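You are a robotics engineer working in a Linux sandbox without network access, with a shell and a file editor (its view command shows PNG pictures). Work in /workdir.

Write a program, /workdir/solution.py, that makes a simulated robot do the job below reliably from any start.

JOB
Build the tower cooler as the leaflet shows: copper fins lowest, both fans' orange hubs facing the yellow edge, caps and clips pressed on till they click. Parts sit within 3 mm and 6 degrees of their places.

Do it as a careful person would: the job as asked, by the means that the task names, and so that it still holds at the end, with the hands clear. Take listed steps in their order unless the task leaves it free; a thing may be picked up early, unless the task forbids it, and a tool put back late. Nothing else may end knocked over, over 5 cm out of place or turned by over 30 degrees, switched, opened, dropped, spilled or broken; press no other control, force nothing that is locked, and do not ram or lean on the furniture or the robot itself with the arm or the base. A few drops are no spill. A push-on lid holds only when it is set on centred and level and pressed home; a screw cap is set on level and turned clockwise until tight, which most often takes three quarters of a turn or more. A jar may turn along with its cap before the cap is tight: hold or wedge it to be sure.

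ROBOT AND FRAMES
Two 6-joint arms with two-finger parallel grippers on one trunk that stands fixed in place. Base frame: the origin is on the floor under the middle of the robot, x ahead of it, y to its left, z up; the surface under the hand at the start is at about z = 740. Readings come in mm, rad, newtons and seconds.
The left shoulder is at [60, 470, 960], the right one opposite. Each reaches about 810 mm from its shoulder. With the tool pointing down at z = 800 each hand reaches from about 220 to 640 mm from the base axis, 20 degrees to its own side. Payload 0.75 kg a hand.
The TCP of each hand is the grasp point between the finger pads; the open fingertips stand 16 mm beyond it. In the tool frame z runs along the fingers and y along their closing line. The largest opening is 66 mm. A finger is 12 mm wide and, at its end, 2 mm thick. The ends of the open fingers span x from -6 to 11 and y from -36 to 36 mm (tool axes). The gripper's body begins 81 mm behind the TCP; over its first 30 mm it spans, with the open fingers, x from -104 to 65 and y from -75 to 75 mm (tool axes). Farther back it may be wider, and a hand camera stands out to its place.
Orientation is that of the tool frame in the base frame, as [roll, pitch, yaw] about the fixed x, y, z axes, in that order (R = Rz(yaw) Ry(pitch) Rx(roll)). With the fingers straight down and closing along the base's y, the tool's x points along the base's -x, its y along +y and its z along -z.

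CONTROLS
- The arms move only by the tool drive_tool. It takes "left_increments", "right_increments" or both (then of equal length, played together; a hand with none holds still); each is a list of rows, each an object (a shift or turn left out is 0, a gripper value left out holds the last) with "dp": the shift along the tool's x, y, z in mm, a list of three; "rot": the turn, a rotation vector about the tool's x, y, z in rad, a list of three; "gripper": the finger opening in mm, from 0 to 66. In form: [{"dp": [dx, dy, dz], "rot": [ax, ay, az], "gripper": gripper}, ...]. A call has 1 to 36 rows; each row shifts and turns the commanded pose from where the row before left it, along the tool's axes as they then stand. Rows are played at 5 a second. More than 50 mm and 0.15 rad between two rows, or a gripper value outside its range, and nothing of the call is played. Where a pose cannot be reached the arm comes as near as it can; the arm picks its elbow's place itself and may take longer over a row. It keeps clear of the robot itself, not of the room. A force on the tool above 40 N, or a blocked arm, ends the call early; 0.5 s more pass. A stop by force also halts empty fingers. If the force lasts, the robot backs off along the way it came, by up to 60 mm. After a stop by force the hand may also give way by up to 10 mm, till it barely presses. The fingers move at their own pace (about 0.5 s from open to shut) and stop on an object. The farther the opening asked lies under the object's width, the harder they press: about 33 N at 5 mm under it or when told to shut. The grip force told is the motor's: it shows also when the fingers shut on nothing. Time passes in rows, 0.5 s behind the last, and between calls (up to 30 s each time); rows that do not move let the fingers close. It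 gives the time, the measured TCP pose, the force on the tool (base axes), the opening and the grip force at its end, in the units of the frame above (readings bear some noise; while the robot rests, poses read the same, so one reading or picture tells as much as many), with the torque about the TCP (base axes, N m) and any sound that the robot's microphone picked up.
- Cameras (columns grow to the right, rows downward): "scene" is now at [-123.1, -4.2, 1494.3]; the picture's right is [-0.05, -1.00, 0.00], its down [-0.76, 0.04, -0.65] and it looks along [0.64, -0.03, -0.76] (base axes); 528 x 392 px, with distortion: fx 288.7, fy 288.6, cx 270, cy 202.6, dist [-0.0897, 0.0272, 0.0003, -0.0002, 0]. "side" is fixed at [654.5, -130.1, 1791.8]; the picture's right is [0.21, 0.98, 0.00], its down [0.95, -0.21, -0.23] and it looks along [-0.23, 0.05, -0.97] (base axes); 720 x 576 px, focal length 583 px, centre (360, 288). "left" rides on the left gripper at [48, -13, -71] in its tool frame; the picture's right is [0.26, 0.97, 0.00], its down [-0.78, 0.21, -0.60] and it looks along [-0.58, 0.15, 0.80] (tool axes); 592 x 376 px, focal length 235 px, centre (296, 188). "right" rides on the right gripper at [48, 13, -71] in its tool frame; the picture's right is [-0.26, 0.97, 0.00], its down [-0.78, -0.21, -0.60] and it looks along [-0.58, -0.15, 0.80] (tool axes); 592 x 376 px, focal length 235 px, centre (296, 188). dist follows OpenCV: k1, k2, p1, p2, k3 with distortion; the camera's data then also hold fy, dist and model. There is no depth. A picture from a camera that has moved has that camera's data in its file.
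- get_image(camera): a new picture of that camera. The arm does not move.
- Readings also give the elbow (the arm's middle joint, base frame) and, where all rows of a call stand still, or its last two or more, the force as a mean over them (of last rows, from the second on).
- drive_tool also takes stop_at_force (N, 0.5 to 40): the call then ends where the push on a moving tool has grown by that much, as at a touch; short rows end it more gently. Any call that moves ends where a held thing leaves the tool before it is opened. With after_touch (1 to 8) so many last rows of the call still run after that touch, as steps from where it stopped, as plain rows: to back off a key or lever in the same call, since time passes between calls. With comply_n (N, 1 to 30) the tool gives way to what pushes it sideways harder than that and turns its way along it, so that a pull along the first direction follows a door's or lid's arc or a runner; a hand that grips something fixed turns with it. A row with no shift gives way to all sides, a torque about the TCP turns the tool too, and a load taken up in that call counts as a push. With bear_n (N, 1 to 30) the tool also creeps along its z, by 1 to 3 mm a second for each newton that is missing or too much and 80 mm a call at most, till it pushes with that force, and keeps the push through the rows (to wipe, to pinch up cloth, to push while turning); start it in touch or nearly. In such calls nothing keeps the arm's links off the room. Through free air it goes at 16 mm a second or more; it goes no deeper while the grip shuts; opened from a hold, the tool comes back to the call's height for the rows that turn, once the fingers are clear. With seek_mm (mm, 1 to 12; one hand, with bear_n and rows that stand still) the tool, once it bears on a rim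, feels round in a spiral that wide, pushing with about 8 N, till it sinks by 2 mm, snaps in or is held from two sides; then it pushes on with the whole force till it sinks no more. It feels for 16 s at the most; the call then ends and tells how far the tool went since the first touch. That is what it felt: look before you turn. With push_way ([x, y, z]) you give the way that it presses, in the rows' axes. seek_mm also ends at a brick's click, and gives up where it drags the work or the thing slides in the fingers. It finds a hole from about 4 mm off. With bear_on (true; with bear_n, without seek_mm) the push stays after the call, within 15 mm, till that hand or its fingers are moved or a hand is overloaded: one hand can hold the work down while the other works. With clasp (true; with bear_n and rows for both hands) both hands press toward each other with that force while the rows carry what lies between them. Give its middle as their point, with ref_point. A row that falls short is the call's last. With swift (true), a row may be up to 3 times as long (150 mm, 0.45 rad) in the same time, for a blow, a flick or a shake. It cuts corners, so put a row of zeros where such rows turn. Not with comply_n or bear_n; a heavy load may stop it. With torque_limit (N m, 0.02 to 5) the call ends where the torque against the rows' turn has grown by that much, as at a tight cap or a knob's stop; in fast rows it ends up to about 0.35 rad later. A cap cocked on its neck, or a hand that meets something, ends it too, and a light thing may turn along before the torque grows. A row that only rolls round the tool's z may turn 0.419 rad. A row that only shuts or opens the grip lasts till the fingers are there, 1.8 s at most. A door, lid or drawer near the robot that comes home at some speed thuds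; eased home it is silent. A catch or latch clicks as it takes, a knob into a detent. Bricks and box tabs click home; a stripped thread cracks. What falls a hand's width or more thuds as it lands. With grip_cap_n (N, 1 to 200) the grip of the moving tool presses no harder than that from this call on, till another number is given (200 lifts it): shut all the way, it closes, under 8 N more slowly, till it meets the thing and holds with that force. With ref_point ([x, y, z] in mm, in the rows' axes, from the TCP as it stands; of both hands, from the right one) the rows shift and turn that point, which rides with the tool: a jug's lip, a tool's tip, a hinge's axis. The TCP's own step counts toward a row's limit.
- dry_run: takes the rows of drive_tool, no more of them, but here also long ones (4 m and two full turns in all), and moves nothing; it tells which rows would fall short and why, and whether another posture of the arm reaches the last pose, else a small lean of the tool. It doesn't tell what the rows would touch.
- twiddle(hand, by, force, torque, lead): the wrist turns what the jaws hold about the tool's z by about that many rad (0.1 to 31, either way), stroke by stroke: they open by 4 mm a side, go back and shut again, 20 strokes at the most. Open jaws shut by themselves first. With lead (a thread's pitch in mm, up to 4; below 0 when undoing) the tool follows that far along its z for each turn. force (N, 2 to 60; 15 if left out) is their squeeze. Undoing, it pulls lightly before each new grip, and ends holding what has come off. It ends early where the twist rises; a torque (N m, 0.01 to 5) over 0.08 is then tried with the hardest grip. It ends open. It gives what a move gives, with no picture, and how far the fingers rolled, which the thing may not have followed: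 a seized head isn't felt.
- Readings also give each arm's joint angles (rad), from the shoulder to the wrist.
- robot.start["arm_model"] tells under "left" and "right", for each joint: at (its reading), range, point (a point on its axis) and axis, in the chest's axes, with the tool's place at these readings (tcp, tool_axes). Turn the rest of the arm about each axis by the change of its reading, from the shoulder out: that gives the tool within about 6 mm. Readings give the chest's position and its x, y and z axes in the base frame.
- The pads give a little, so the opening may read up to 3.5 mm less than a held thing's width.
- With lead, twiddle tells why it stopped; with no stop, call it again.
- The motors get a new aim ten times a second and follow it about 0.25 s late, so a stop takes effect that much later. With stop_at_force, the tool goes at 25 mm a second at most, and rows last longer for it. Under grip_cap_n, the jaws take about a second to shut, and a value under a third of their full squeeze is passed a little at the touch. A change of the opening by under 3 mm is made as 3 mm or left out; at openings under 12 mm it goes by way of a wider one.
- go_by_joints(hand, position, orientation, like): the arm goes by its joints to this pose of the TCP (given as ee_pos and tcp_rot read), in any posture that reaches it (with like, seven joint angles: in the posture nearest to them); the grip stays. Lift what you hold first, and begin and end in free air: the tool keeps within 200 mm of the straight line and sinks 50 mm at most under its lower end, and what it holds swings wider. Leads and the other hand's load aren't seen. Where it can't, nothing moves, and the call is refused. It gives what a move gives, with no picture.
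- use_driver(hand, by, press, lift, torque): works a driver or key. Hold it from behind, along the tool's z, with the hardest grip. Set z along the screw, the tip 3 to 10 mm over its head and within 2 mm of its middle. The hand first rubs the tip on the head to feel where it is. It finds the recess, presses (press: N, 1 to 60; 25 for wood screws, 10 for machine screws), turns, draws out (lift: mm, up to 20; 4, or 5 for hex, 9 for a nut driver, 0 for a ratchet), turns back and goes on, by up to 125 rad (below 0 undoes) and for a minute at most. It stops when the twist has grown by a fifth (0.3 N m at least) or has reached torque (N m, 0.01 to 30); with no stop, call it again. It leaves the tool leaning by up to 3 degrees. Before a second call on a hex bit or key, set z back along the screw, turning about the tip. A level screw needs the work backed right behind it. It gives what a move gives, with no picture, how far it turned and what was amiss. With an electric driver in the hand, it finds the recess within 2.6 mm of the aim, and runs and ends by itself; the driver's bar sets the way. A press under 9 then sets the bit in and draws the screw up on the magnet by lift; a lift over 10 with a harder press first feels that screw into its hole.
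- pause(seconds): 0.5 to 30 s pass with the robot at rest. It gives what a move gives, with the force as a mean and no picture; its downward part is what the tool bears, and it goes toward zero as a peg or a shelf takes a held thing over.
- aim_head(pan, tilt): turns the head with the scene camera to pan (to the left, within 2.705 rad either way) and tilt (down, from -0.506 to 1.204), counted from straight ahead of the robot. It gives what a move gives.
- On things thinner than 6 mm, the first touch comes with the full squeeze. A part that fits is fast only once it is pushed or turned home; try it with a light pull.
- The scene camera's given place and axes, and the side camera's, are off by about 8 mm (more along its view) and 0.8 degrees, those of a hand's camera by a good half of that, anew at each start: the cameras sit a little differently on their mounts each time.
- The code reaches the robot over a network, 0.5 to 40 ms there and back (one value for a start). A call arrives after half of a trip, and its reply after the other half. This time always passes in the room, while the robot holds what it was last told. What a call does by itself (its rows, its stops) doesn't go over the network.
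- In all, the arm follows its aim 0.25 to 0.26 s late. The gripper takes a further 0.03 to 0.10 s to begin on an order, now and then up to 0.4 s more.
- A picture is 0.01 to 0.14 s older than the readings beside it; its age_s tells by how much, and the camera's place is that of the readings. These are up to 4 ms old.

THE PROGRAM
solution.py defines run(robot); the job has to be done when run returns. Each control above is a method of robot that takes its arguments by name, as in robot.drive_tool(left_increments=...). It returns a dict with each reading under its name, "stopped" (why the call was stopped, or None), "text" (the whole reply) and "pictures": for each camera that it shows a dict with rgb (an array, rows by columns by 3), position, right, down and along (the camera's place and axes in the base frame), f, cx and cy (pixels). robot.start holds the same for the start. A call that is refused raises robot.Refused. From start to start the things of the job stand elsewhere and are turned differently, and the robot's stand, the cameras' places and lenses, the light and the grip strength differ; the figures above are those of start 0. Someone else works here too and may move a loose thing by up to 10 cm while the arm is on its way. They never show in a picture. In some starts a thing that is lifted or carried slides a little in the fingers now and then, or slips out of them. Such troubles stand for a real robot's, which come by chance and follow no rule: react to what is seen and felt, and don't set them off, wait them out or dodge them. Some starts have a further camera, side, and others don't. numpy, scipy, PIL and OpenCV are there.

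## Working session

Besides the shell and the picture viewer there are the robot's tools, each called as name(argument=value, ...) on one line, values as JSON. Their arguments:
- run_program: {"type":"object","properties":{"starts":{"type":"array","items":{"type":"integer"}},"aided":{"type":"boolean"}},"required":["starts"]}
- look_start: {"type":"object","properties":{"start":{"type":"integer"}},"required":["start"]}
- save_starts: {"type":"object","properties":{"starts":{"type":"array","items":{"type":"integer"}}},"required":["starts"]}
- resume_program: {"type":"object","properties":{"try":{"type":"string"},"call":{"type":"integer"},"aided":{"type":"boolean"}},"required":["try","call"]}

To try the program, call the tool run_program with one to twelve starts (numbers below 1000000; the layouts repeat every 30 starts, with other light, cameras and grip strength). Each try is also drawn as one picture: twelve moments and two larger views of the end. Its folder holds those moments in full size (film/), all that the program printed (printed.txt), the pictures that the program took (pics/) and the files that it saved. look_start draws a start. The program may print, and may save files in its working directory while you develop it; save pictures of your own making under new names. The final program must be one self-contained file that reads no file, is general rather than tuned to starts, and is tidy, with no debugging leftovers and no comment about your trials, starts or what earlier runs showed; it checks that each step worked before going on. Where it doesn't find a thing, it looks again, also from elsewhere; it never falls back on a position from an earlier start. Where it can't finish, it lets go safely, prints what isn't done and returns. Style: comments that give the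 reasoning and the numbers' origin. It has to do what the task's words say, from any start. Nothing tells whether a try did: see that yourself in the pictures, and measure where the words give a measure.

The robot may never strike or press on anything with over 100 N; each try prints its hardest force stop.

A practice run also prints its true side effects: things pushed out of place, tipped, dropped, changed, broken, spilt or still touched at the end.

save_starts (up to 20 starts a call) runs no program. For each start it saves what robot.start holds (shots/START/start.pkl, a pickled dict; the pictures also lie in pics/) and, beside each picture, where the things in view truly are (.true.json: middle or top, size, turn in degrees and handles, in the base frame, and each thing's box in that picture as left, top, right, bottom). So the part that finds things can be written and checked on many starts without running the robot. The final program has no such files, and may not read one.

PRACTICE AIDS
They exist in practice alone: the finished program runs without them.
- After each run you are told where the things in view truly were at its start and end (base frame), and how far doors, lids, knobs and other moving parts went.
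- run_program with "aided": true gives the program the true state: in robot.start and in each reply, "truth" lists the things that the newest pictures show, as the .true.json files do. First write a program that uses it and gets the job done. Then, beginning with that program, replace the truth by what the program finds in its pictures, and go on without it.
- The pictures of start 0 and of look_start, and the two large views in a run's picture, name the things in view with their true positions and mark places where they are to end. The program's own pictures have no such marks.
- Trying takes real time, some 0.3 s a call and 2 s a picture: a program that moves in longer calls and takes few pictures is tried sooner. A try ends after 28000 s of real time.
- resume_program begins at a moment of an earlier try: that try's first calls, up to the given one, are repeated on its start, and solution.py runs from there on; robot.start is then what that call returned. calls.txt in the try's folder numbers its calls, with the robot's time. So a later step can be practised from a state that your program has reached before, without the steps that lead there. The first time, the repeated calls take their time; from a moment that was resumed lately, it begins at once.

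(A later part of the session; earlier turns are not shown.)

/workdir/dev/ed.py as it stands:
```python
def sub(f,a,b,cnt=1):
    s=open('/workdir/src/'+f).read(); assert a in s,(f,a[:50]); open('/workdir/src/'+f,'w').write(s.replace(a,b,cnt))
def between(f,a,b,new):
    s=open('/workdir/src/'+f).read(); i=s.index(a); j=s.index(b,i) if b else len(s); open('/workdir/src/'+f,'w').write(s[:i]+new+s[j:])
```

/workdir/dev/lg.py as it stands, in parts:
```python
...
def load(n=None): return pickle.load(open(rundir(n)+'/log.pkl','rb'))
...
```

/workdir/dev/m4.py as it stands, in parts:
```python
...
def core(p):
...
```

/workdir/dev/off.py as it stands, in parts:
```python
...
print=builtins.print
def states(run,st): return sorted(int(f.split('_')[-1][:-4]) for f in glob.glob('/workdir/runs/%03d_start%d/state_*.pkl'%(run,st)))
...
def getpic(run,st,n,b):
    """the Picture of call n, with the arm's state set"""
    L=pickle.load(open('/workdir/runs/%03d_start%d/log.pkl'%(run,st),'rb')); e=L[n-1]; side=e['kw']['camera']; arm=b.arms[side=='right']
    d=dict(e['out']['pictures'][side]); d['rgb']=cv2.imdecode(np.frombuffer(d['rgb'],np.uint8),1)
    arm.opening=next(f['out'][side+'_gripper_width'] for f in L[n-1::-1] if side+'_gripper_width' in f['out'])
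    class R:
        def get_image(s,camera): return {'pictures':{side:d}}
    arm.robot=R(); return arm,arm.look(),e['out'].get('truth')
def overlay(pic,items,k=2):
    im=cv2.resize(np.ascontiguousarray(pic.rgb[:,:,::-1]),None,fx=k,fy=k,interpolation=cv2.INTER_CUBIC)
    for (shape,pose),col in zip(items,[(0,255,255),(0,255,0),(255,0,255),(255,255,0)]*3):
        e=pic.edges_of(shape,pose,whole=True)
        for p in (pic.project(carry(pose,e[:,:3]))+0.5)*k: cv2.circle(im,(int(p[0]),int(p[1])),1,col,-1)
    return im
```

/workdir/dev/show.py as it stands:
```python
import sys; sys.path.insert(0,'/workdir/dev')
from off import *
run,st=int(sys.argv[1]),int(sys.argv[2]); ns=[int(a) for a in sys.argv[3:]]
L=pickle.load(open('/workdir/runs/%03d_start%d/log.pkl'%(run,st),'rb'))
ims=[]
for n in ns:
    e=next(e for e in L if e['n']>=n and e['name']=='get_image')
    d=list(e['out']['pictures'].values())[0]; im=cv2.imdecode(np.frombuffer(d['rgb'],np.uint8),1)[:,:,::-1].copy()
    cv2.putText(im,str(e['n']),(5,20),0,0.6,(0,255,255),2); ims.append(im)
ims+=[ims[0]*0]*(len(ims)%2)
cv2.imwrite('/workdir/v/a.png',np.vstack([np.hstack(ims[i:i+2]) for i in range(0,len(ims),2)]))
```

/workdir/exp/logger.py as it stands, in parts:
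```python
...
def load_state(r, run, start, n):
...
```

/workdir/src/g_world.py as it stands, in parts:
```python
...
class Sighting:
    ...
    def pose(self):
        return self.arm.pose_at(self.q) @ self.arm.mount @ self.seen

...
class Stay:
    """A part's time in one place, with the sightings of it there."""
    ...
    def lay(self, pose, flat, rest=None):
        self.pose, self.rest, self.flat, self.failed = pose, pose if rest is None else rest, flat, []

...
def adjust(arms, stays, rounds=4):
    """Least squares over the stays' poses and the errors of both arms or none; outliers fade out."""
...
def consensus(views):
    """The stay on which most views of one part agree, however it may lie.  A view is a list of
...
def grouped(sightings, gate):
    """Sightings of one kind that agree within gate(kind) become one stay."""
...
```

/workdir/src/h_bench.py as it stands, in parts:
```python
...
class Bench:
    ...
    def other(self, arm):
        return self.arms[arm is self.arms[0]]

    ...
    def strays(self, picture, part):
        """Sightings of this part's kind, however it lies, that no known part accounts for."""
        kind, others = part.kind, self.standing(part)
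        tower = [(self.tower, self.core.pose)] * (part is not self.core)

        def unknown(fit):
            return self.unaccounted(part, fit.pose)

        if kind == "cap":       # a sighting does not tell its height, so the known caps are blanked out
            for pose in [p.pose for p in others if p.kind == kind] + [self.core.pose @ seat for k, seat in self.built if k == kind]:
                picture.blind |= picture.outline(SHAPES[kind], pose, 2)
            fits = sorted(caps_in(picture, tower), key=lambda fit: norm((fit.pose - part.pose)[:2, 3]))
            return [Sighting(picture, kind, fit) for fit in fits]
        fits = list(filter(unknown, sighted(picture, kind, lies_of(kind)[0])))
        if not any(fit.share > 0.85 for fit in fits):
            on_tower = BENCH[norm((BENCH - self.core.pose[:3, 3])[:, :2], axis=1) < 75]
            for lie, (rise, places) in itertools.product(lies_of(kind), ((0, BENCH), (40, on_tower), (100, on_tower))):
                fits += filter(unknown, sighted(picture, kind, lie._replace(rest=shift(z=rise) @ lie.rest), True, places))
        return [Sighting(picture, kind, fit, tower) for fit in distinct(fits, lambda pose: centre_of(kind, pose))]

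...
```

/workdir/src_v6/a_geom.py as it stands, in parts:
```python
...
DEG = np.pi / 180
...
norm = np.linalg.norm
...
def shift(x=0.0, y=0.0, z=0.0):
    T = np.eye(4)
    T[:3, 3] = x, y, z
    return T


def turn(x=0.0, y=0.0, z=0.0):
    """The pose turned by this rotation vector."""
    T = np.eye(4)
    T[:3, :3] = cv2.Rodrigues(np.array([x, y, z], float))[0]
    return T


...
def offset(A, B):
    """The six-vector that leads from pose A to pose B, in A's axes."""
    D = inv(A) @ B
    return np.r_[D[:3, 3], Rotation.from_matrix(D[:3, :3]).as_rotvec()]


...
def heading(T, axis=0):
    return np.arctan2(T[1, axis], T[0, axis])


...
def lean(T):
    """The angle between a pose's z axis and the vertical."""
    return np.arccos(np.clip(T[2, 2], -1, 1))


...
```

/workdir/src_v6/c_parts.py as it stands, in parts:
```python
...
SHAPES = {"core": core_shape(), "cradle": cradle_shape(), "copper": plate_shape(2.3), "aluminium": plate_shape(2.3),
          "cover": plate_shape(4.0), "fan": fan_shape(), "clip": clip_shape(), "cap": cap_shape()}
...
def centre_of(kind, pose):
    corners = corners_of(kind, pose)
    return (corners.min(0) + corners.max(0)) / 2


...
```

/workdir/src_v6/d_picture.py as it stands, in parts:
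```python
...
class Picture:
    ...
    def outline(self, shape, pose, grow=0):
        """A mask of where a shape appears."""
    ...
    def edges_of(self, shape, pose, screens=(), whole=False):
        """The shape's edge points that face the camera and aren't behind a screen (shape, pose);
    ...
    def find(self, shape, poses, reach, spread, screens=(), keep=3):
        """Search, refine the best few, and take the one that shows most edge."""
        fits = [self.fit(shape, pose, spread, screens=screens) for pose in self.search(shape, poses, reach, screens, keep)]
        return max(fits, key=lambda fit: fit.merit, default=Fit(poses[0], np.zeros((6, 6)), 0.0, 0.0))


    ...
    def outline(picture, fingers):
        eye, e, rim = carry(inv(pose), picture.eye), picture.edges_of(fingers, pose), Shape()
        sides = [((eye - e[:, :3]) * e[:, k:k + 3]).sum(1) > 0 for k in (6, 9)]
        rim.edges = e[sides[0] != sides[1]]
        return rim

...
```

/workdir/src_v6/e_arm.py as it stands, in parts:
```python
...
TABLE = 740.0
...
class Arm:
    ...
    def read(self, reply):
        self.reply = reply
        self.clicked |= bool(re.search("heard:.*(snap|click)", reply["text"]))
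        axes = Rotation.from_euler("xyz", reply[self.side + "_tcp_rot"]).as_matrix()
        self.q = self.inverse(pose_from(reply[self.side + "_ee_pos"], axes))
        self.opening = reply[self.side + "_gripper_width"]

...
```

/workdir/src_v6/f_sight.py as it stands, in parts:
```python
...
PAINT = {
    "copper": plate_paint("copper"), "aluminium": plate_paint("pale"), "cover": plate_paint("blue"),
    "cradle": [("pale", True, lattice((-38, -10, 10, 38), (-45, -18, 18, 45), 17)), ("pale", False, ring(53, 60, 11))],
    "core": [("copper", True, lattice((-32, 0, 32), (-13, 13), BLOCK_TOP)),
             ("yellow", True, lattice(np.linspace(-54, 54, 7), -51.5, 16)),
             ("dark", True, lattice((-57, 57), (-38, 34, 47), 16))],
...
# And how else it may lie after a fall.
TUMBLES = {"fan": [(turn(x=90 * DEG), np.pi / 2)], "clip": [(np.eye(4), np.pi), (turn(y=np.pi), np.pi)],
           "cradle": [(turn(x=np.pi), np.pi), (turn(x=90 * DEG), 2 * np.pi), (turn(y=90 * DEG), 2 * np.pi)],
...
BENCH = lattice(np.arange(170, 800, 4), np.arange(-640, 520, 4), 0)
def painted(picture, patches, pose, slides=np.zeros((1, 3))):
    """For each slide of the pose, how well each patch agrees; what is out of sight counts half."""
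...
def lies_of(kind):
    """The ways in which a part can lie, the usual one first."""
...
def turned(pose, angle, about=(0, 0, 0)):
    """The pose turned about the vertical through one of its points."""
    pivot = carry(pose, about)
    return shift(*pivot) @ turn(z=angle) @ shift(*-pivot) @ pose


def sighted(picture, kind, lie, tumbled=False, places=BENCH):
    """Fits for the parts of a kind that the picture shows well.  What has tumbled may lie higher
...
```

View /workdir/v/a.png

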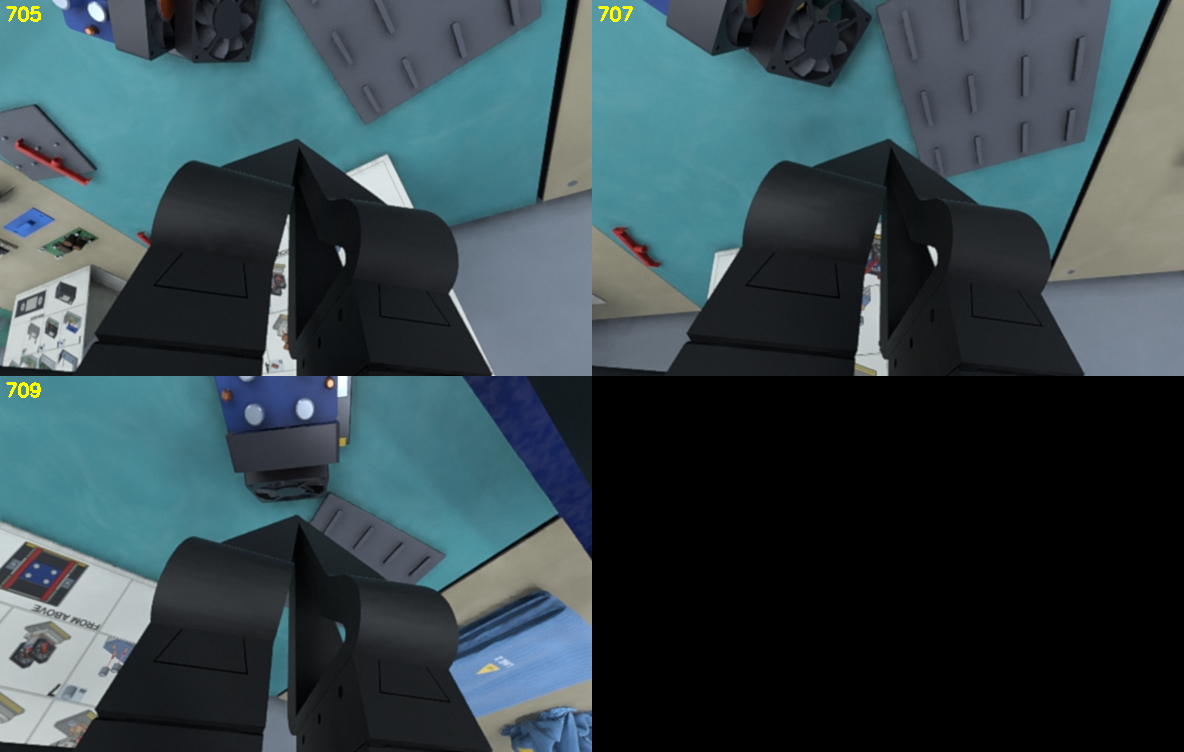

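```bash
cd /workdir && cat > /tmp/e.py <<'EOF'
exec(open('/workdir/dev/ed.py').read())
between('g_world.py','def consensus(views):','def grouped(','''def consensus(views):
    """The stay on which most views of one part agree, however it may lie.  A view is a list of
    the sightings that one picture allows; its poorer ones count for less."""
    stays, worth = [], {s: s.merit / max(other.merit for other in view) - 0.7 for view in views for s in view}
    for seed in list(worth)[::-1]:
        axis = seed.pose[:3, 2]
        stay = Stay(seed.kind, seed.pose, [max(view, key=lambda s: s.pose[:3, 2] @ axis + worth[s]) for view in views if view])
        stay.lay(stay.pose, False)
        adjust([], [stay])
        stay.sightings = [s for s in stay.sightings if s.misfit < 50]
        adjust([], [stay])
        stays.append(stay)
    return max(stays, key=lambda stay: sum(map(worth.get, stay.sightings)) + 0.1 * stay.evidence - stay.sunken)


''')
EOF
python /tmp/e.py; time python dev/lies.py 2>&1 | cut -c1-260 | sed 's/\[(.*)\] ->/->/'; python - <<'EOF'
import pickle
L=pickle.load(open('/workdir/runs/042_start16/log.pkl','rb'))
for n in (705,709,738):
    e=L[n-1]; print(n,[(t['name'],t['centre'],t['yaw'],t['tilt'],t['foot_top_z'],t.get('size')) for t in e['out']['truth'] if 'cooler' in t['name']])
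EOF
python dev/show.py 42 16 711 713 734 738 803 807| head
```

```text
41 3 clip -> 179 [ 462.7 -181.   751.3] 3 of 3 1.04 [([460.0, -186.0, 752.0], 180)]
41 4 cradle -> 6 [ 294.5 -193.8  758. ] 3 of 3 0.79 [([298.0, -190.0, 756.0], 5)]
41 0 clip -> 97 [ 476.  -393.9  757.7] 3 of 3 0.93 [([472.0, -395.0, 757.0], 90)]
41 5 clip -> 92 [413.6 -86.7 745.5] 2 of 3 0.6 [([414.0, -85.0, 746.0], 96)]
41 7 clip -> 102 [ 570.3 -165.1  744.3] 3 of 3 0.9 [([570.0, -167.0, 746.0], 96)]
41 8 clip -> 95 [ 260.3 -179.9  745.3] 3 of 3 1.03 [([341.0, -23.0, 856.0], 0)]
41 9 clip -> 95 [423.6 -68.9 753.9] 3 of 3 0.89 [([331.0, 30.0, 856.0], 0)]
41 7 cradle -> 16 [ 511.5 -209.3  764.3] 3 of 3 1.0 [([511.0, -211.0, 764.0], 15)]
41 0 cradle -> 1 [ 449.8 -159.2  750.8] 3 of 3 1.04 [([444.0, -160.0, 751.0], 0)]
42 19 clip -> 84 [ 462.3 -349.2  745.6] 2 of 3 0.48 [([464.0, -349.0, 746.0], 96)]
42 19 clip -> 85 [ 462.3 -349.2  748.2] 3 of 3 0.75 [([464.0, -349.0, 746.0], 96)]
705 [('cooler core', [314.0, -5.0, 796.0], 133.0, 0, [740.0, 852.0], [130.0, 110.0, 112.0]), ('cooler fan', [340.0, 18.0, 817.0], 133.0, 0, [777.0, 857.0], [80.0, 25.0, 80.0]), ('cooler fan', [376.0, 46.0, 780.0], -137.0, 90, [740.0, 820.0], [80.0, 25.0, 80.0])]
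709 [('cooler core', [314.0, -5.0, 796.0], 133.0, 0, [740.0, 852.0], [130.0, 110.0, 112.0]), ('cooler fan', [340.0, 18.0, 817.0], 133.0, 0, [777.0, 857.0], [80.0, 25.0, 80.0]), ('cooler fan', [376.0, 46.0, 780.0], -137.0, 90, [740.0, 820.0], [80.0, 25.0, 80.0])]
738 [('cooler core', [314.0, -5.0, 796.0], 133.0, 0, [740.0, 852.0], [130.0, 110.0, 112.0]), ('cooler fan', [340.0, 18.0, 817.0], 133.0, 0, [777.0, 857.0], [80.0, 25.0, 80.0]), ('cooler fan', [376.0, 46.0, 780.0], -137.0, 90, [740.0, 820.0], [80.0, 25.0, 80.0])]
real	0m29.036s
user	0m27.999s
sys	0m0.380s
```

View /workdir/v/a.png

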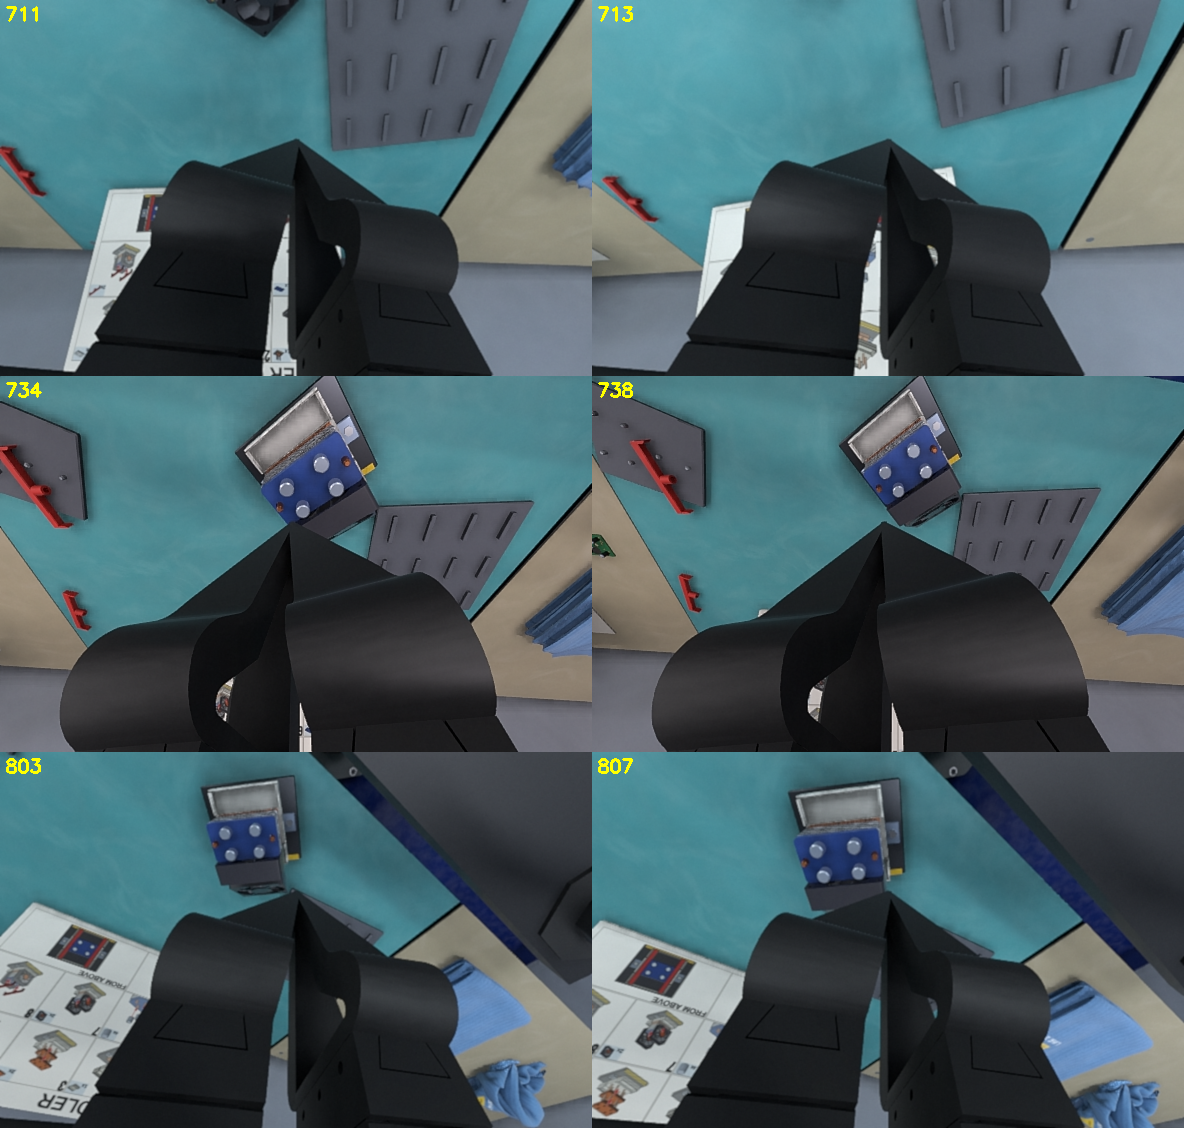

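```bash
cd /workdir && cat > dev/hid.py <<'EOF'
import sys; sys.path.insert(0,'/workdir/dev')
from off import *
run,st=42,16
b=load_state(None,run,st,max(n for n in states(run,st) if n<=700))
L=pickle.load(open('/workdir/runs/%03d_start%d/log.pkl'%(run,st),'rb'))
part=[p for p in b.loose if p.kind=='fan'][0]; b.loose.remove(part)
T=shift(376,46,TABLE)@turn(z=133*DEG); ims=[]
for e in L:
    if e['name']=='get_image' and 704<e['n']<927:
        arm,pic,tr=getpic(run,st,e['n'],b)
        whole=pic.edges_of(SHAPES['fan'],T,whole=True)[:,13].sum()
        pic.blind|=pic.outline(b.tower,b.core.pose,1)
        vis=pic.edges_of(SHAPES['fan'],T)[:,13].sum()/whole
        if vis>0.4:
            fit=pic.find(SHAPES['fan'],[turned(T,a*DEG) for a in (-6,0,6)],12,(15,15,8,.03,.03,.15))
            fs=sighted(pic,'fan',lies_of('fan')[0])
            print(e['n'],round(vis,2),'share %.2f'%fit.share,offset(T,fit.pose)*(1,1,1,57,57,57),painted(pic,PAINT['fan'],fit.pose)[:,0],[(f.pose[:3,3].round(),round(heading(f.pose)/DEG),round(f.share,2)) for f in fs])
            ims.append(overlay(pic,[(SHAPES['fan'],fit.pose)],1))
ims=ims[:6]+[ims[0]*0]*(6-len(ims[:6]))
cv2.imwrite('/workdir/v/a.png',np.vstack([np.hstack(ims[i:i+2]) for i in (0,2,4)]))
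EOF
python dev/hid.py 2>&1 | cut -c1-220 | head -30
```

```text
705 0.53 share 0.35 [ 11.1  -13.84   9.88  -0.8   -1.6    1.62] [0.66 0.4 ] []
707 0.63 share 0.38 [ 2.51 13.85 -2.02  2.13 -0.33 -6.65] [0.57 0.42] []
709 0.57 share 0.79 [ 1.58 13.07 -3.91  0.08 -0.04 -1.37] [0.66 0.49] []
717 0.61 share 0.40 [ 7.05 -8.58 -2.44 -1.27  0.06  6.97] [0.7  0.38] []
726 0.75 share 0.58 [-0.9  -3.83 -8.69  2.27  0.73  0.4 ] [0.91 0.53] []
730 0.53 share 0.52 [11.1  -4.55 -1.29  0.96  0.33  5.68] [0.64 0.5 ] []
786 0.42 share 0.40 [-2.13 -2.95  2.38  0.21  0.72  9.35] [0.64 0.44] []
799 0.82 share 0.50 [ 5.37 -6.84 10.91 -2.3  -0.31  1.91] [0.82 0.28] []
801 1.0 share 0.48 [10.73 -5.74  8.68 -1.89  0.98  1.64] [0.64 0.5 ] []
805 1.0 share 0.43 [14.37 -6.12  6.93 -2.68 -0.81  3.49] [0.59 0.47] []
809 0.86 share 0.39 [ 0.07 14.39 -7.76  2.35 -0.71 -7.  ] [0.57 0.43] [(array([370., 159., 739.]), 100, 0.72), (array([355., 245., 741.]), 100, 0.67)]
811 0.86 share 0.30 [-2.09  9.15 -7.78 -2.33  0.1  -8.05] [0.64 0.44] []
813 1.0 share 0.29 [ 0.97 -9.69 -4.13 -0.06 -1.68 -2.74] [0.64 0.44] []
815 0.76 share 0.28 [-0.92 -9.62 -0.5  -0.31  0.44 -8.39] [0.8  0.42] []
817 0.66 share 0.32 [  0.95 -12.53  -0.34  -0.63   0.01  -1.3 ] [0.77 0.43] []
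819 0.66 share 0.32 [-0.61 -9.34 -0.68  0.01 -0.29 -7.96] [0.84 0.39] [(array([365., 190., 749.]), 100, 0.67), (array([353., 258., 741.]), 100, 0.74)]
827 0.79 share 0.47 [  1.73  -0.02 -12.52  -3.23  -0.21  -1.46] [0.75 0.42] []
896 0.56 share 0.46 [-10.46  -2.72   9.26   1.05  -0.16   0.01] [0.48 0.57] []
899 0.59 share 0.38 [  0.39 -14.62  -0.19   2.27  -1.6    2.08] [0.7  0.32] []
904 0.89 share 0.30 [-0.32 -5.44  1.77  0.42 -0.96  8.86] [0.68 0.46] [(array([ 703., -152.,  735.]), 93, 0.65)]
919 0.75 share 0.38 [ -2.87  -5.64 -13.56   0.87   0.77   0.93] [0.59 0.53] []
923 0.78 share 0.40 [ 1.73 10.31 -0.53  1.82 -0.25  6.1 ] [0.7 0.4] []
```

View /workdir/v/a.png

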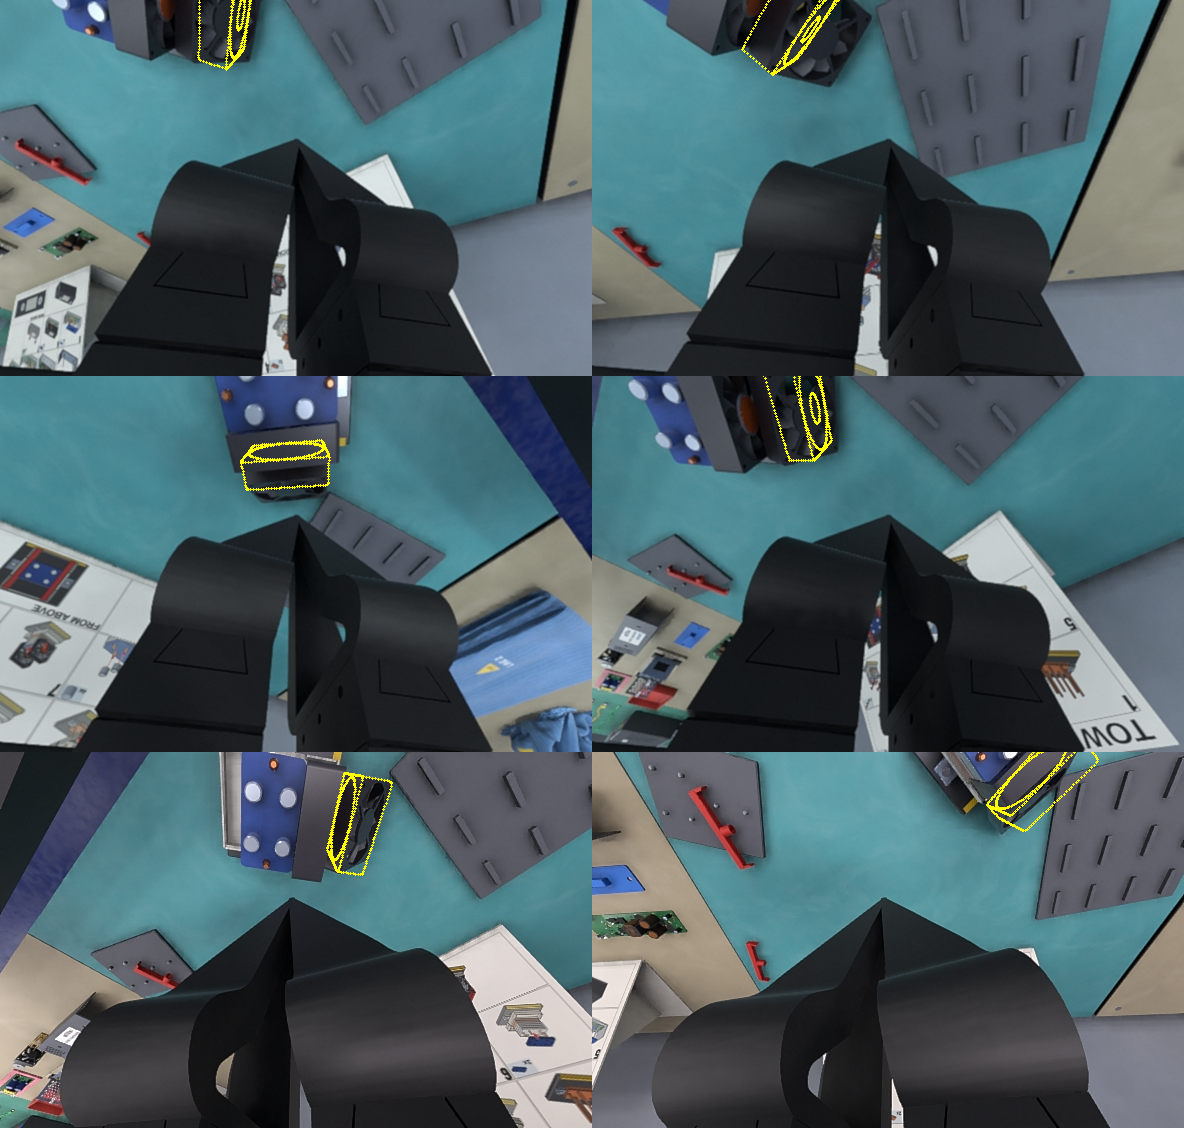

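```bash
cd /workdir && cat > dev/hid.py <<'EOF'
import sys; sys.path.insert(0,'/workdir/dev')
from off import *
run,st=42,16
b=load_state(None,run,st,max(n for n in states(run,st) if n<=700))
L=pickle.load(open('/workdir/runs/%03d_start%d/log.pkl'%(run,st),'rb'))
part=[p for p in b.loose if p.kind=='fan'][0]; b.loose.remove(part)
T=shift(376,46,TABLE+40)@turn(z=133*DEG)@turn(x=-35*DEG)@shift(z=-40); ims=[]
for e in L:
    if e['name']=='get_image' and 704<e['n']<830:
        arm,pic,tr=getpic(run,st,e['n'],b)
        whole=pic.edges_of(SHAPES['fan'],T,whole=True)[:,13].sum()
        scr=[(b.tower,b.core.pose)]
        vis=pic.edges_of(SHAPES['fan'],T,scr)[:,13].sum()/whole
        if vis>0.4:
            fit=pic.find(SHAPES['fan'],[turned(T,a*DEG) for a in (-6,0,6)],12,(15,15,8,.1,.1,.15),scr)
            t=time.time(); ss=b.strays(pic,part)
            print(e['n'],round(vis,2),'share %.2f'%fit.share,offset(T,fit.pose)*(1,1,1,57,57,57),painted(pic,PAINT['fan'],fit.pose)[:,0],[(centre_of('fan',f.pose).round(),round(lean(f.pose)/DEG),round(f.share,2)) for f in ss if norm(centre_of('fan',f.pose)-(376,46,780))<40],len(ss),round(time.time()-t,1))
            ims.append(overlay(pic,[(SHAPES['fan'],fit.pose)],1))
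ims=ims[:6]+[ims[0]*0]*(6-len(ims[:6]))
cv2.imwrite('/workdir/v/a.png',np.vstack([np.hstack(ims[i:i+2]) for i in (0,2,4)]))
EOF
python dev/hid.py 2>&1 | cut -c1-220 | head -30; grep -n "fan" src/c_parts.py | cut -c1-170
```

```text
705 0.53 share 0.63 [ 1.14 -2.11 -3.93 -0.32 -0.49 -0.  ] [0.77 0.51] [(array([388.,  73., 777.]), 13, 0.8)] 1 1.0
707 0.65 share 0.68 [ 0.64 -2.32 -3.46 -0.01 -0.06  0.77] [0.84 0.53] [(array([378.,  43., 815.]), 17, 0.68)] 1 1.3
709 0.77 share 0.70 [ 2.21 -2.65 -3.26  0.33 -0.62  0.24] [1.   0.31] [] 0 1.3
717 0.61 share 0.65 [ 1.02 -2.03 -3.96 -0.71 -0.77 -0.05] [0.82 0.47] [] 0 1.1
726 0.82 share 0.78 [-0.06 -3.11 -5.48  0.31 -0.15  0.74] [1.   0.44] [(array([369.,  39., 765.]), 90, 0.7)] 2 1.6
730 0.73 share 0.76 [ 1.81 -2.68 -5.02  0.37 -0.55  0.38] [0.8  0.42] [] 2 1.8
738 0.5 share 0.73 [ 4.7  -3.92  8.31  1.66  0.13 -0.19] [1.   0.42] [] 1 1.4
794 0.73 share 0.79 [ 0.9  -2.08 -5.55  0.46 -0.2   0.48] [1.   0.36] [] 0 1.6
799 0.74 share 0.70 [ 1.11 -1.86 -4.86  0.02 -0.61  0.16] [0.95 0.35] [] 2 1.6
801 0.88 share 0.70 [ 1.78 -1.58 -4.76 -0.06 -0.41  0.15] [0.91 0.47] [] 0 2.2
803 0.62 share 0.69 [-0.61 -3.25  0.09 -0.08  4.31 -0.14] [0.95 0.43] [] 2 0.1
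805 0.88 share 0.70 [ 1.35 -2.16 -4.08  0.28 -0.46  0.24] [0.91 0.46] [] 0 2.2
809 0.86 share 0.71 [ 1.31 -2.53 -3.43 -0.06 -0.47  0.14] [0.86 0.49] [] 3 1.5
811 0.84 share 0.73 [ 1.42 -2.96 -3.23 -0.19 -0.49  0.15] [0.86 0.5 ] [] 0 1.3
813 0.88 share 0.70 [ 1.69 -2.83 -3.53  0.33 -0.58  0.28] [0.91 0.42] [] 1 1.3
815 0.89 share 0.67 [ 0.39 -2.74 -3.51 -0.11 -0.52  0.3 ] [1.   0.36] [] 0 1.2
817 0.55 share 0.58 [ 4.89 -6.36  0.92 -2.02 -1.59 -0.64] [0.68 0.56] [] 1 0.9
819 0.8 share 0.66 [ 0.14 -2.65 -3.66 -0.01 -0.44  0.52] [0.98 0.35] [] 2 1.4
827 0.89 share 0.70 [ 1.24 -1.33 -4.37 -0.47 -0.43  0.55] [1.   0.56] [] 0 1.7
54:def fan_shape():
55:    """From above only the short edges tell where a fan is along its length, so they count more."""
66:        s.line(*carry(flip, [(-5, 51.5, 24), (5, 51.5, 24)]), flip[:3, 1], UP, weight=3)     # as with a fan
80:          "cover": plate_shape(4.0), "fan": fan_shape(), "clip": clip_shape(), "cap": cap_shape()}
```

```bash
cd /workdir && cat > /tmp/e.py <<'EOF'
exec(open('/workdir/dev/ed.py').read())
sub('f_sight.py','''TUMBLES = {"fan": [(turn(x=90 * DEG), np.pi / 2)], "clip"''','''TUMBLES = {"fan": [(turn(x=90 * DEG), np.pi / 2), (turn(x=40 * DEG), 2 * np.pi)],
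           "clip"''')
sub('h_bench.py','''            on_tower = BENCH[norm((BENCH - self.core.pose[:3, 3])[:, :2], axis=1) < 75]
            for lie, (rise, places) in itertools.product(lies_of(kind), ((0, BENCH), (40, on_tower), (100, on_tower))):
                fits += filter(unknown, sighted(picture, kind, lie._replace(rest=shift(z=rise) @ lie.rest), True, places))
''','''            apart = norm((BENCH - self.core.pose[:3, 3])[:, :2], axis=1)
            for lie, (rise, radius) in itertools.product(lies_of(kind), ((0, np.inf), (40, 75), (100, 75))):
                fits += filter(unknown, sighted(picture, kind, lie._replace(rest=shift(z=rise) @ lie.rest), True, BENCH[apart < radius]))
            # What lies against the tower has no outline on that side.
            for (shape, pose), lie in itertools.product(tower, lies_of(kind)):
                blanked = copy.copy(picture)
                blanked.blind = picture.blind | picture.outline(shape, pose, 2)
                fits += filter(unknown, sighted(blanked, kind, lie, True, BENCH[apart < 130]))
''')
EOF
python /tmp/e.py; python dev/hid.py 2>&1 | cut -c1-220 | sed 's/\[.*\] \[.*\] \[(a/[(a/' | head -30
```

```text
705 0.53 share 0.63 [(array([388.,  73., 777.]), 13, 0.8)] 1 2.0
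707 0.65 share 0.68 [(array([378.,  43., 815.]), 17, 0.68)] 1 2.5
709 0.77 share 0.70 [(array([372.,  47., 777.]), 20, 0.66)] 2 2.3
717 0.61 share 0.65 [ 1.02 -2.03 -3.96 -0.71 -0.77 -0.05] [0.82 0.47] [] 0 2.0
726 0.82 share 0.78 [(array([380.,  50., 777.]), 35, 0.9)] 3 2.8
730 0.73 share 0.76 [ 1.81 -2.68 -5.02  0.37 -0.55  0.38] [0.8  0.42] [] 2 3.4
738 0.5 share 0.73 [ 4.7  -3.92  8.31  1.66  0.13 -0.19] [1.   0.42] [] 4 2.6
794 0.73 share 0.79 [ 0.9  -2.08 -5.55  0.46 -0.2   0.48] [1.   0.36] [] 1 3.1
799 0.74 share 0.70 [(array([379.,  49., 777.]), 35, 0.78), (array([348.,  62., 788.]), 11, 0.66)] 4 3.3
801 0.88 share 0.70 [(array([378.,  50., 777.]), 35, 0.79)] 1 4.1
803 0.62 share 0.69 [-0.61 -3.25  0.09 -0.08  4.31 -0.14] [0.95 0.43] [] 2 0.1
805 0.88 share 0.70 [(array([378.,  50., 778.]), 35, 0.8)] 1 4.3
809 0.86 share 0.71 [ 1.31 -2.53 -3.43 -0.06 -0.47  0.14] [0.86 0.49] [] 3 2.8
811 0.84 share 0.73 [ 1.42 -2.96 -3.23 -0.19 -0.49  0.15] [0.86 0.5 ] [] 0 2.9
813 0.88 share 0.70 [ 1.69 -2.83 -3.53  0.33 -0.58  0.28] [0.91 0.42] [] 2 2.5
815 0.89 share 0.67 [ 0.39 -2.74 -3.51 -0.11 -0.52  0.3 ] [1.   0.36] [] 0 2.5
817 0.55 share 0.58 [ 4.89 -6.36  0.92 -2.02 -1.59 -0.64] [0.68 0.56] [] 3 1.8
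819 0.8 share 0.66 [ 0.14 -2.65 -3.66 -0.01 -0.44  0.52] [0.98 0.35] [] 2 2.5
827 0.89 share 0.70 [(array([378.,  49., 777.]), 35, 0.83)] 1 3.4
```

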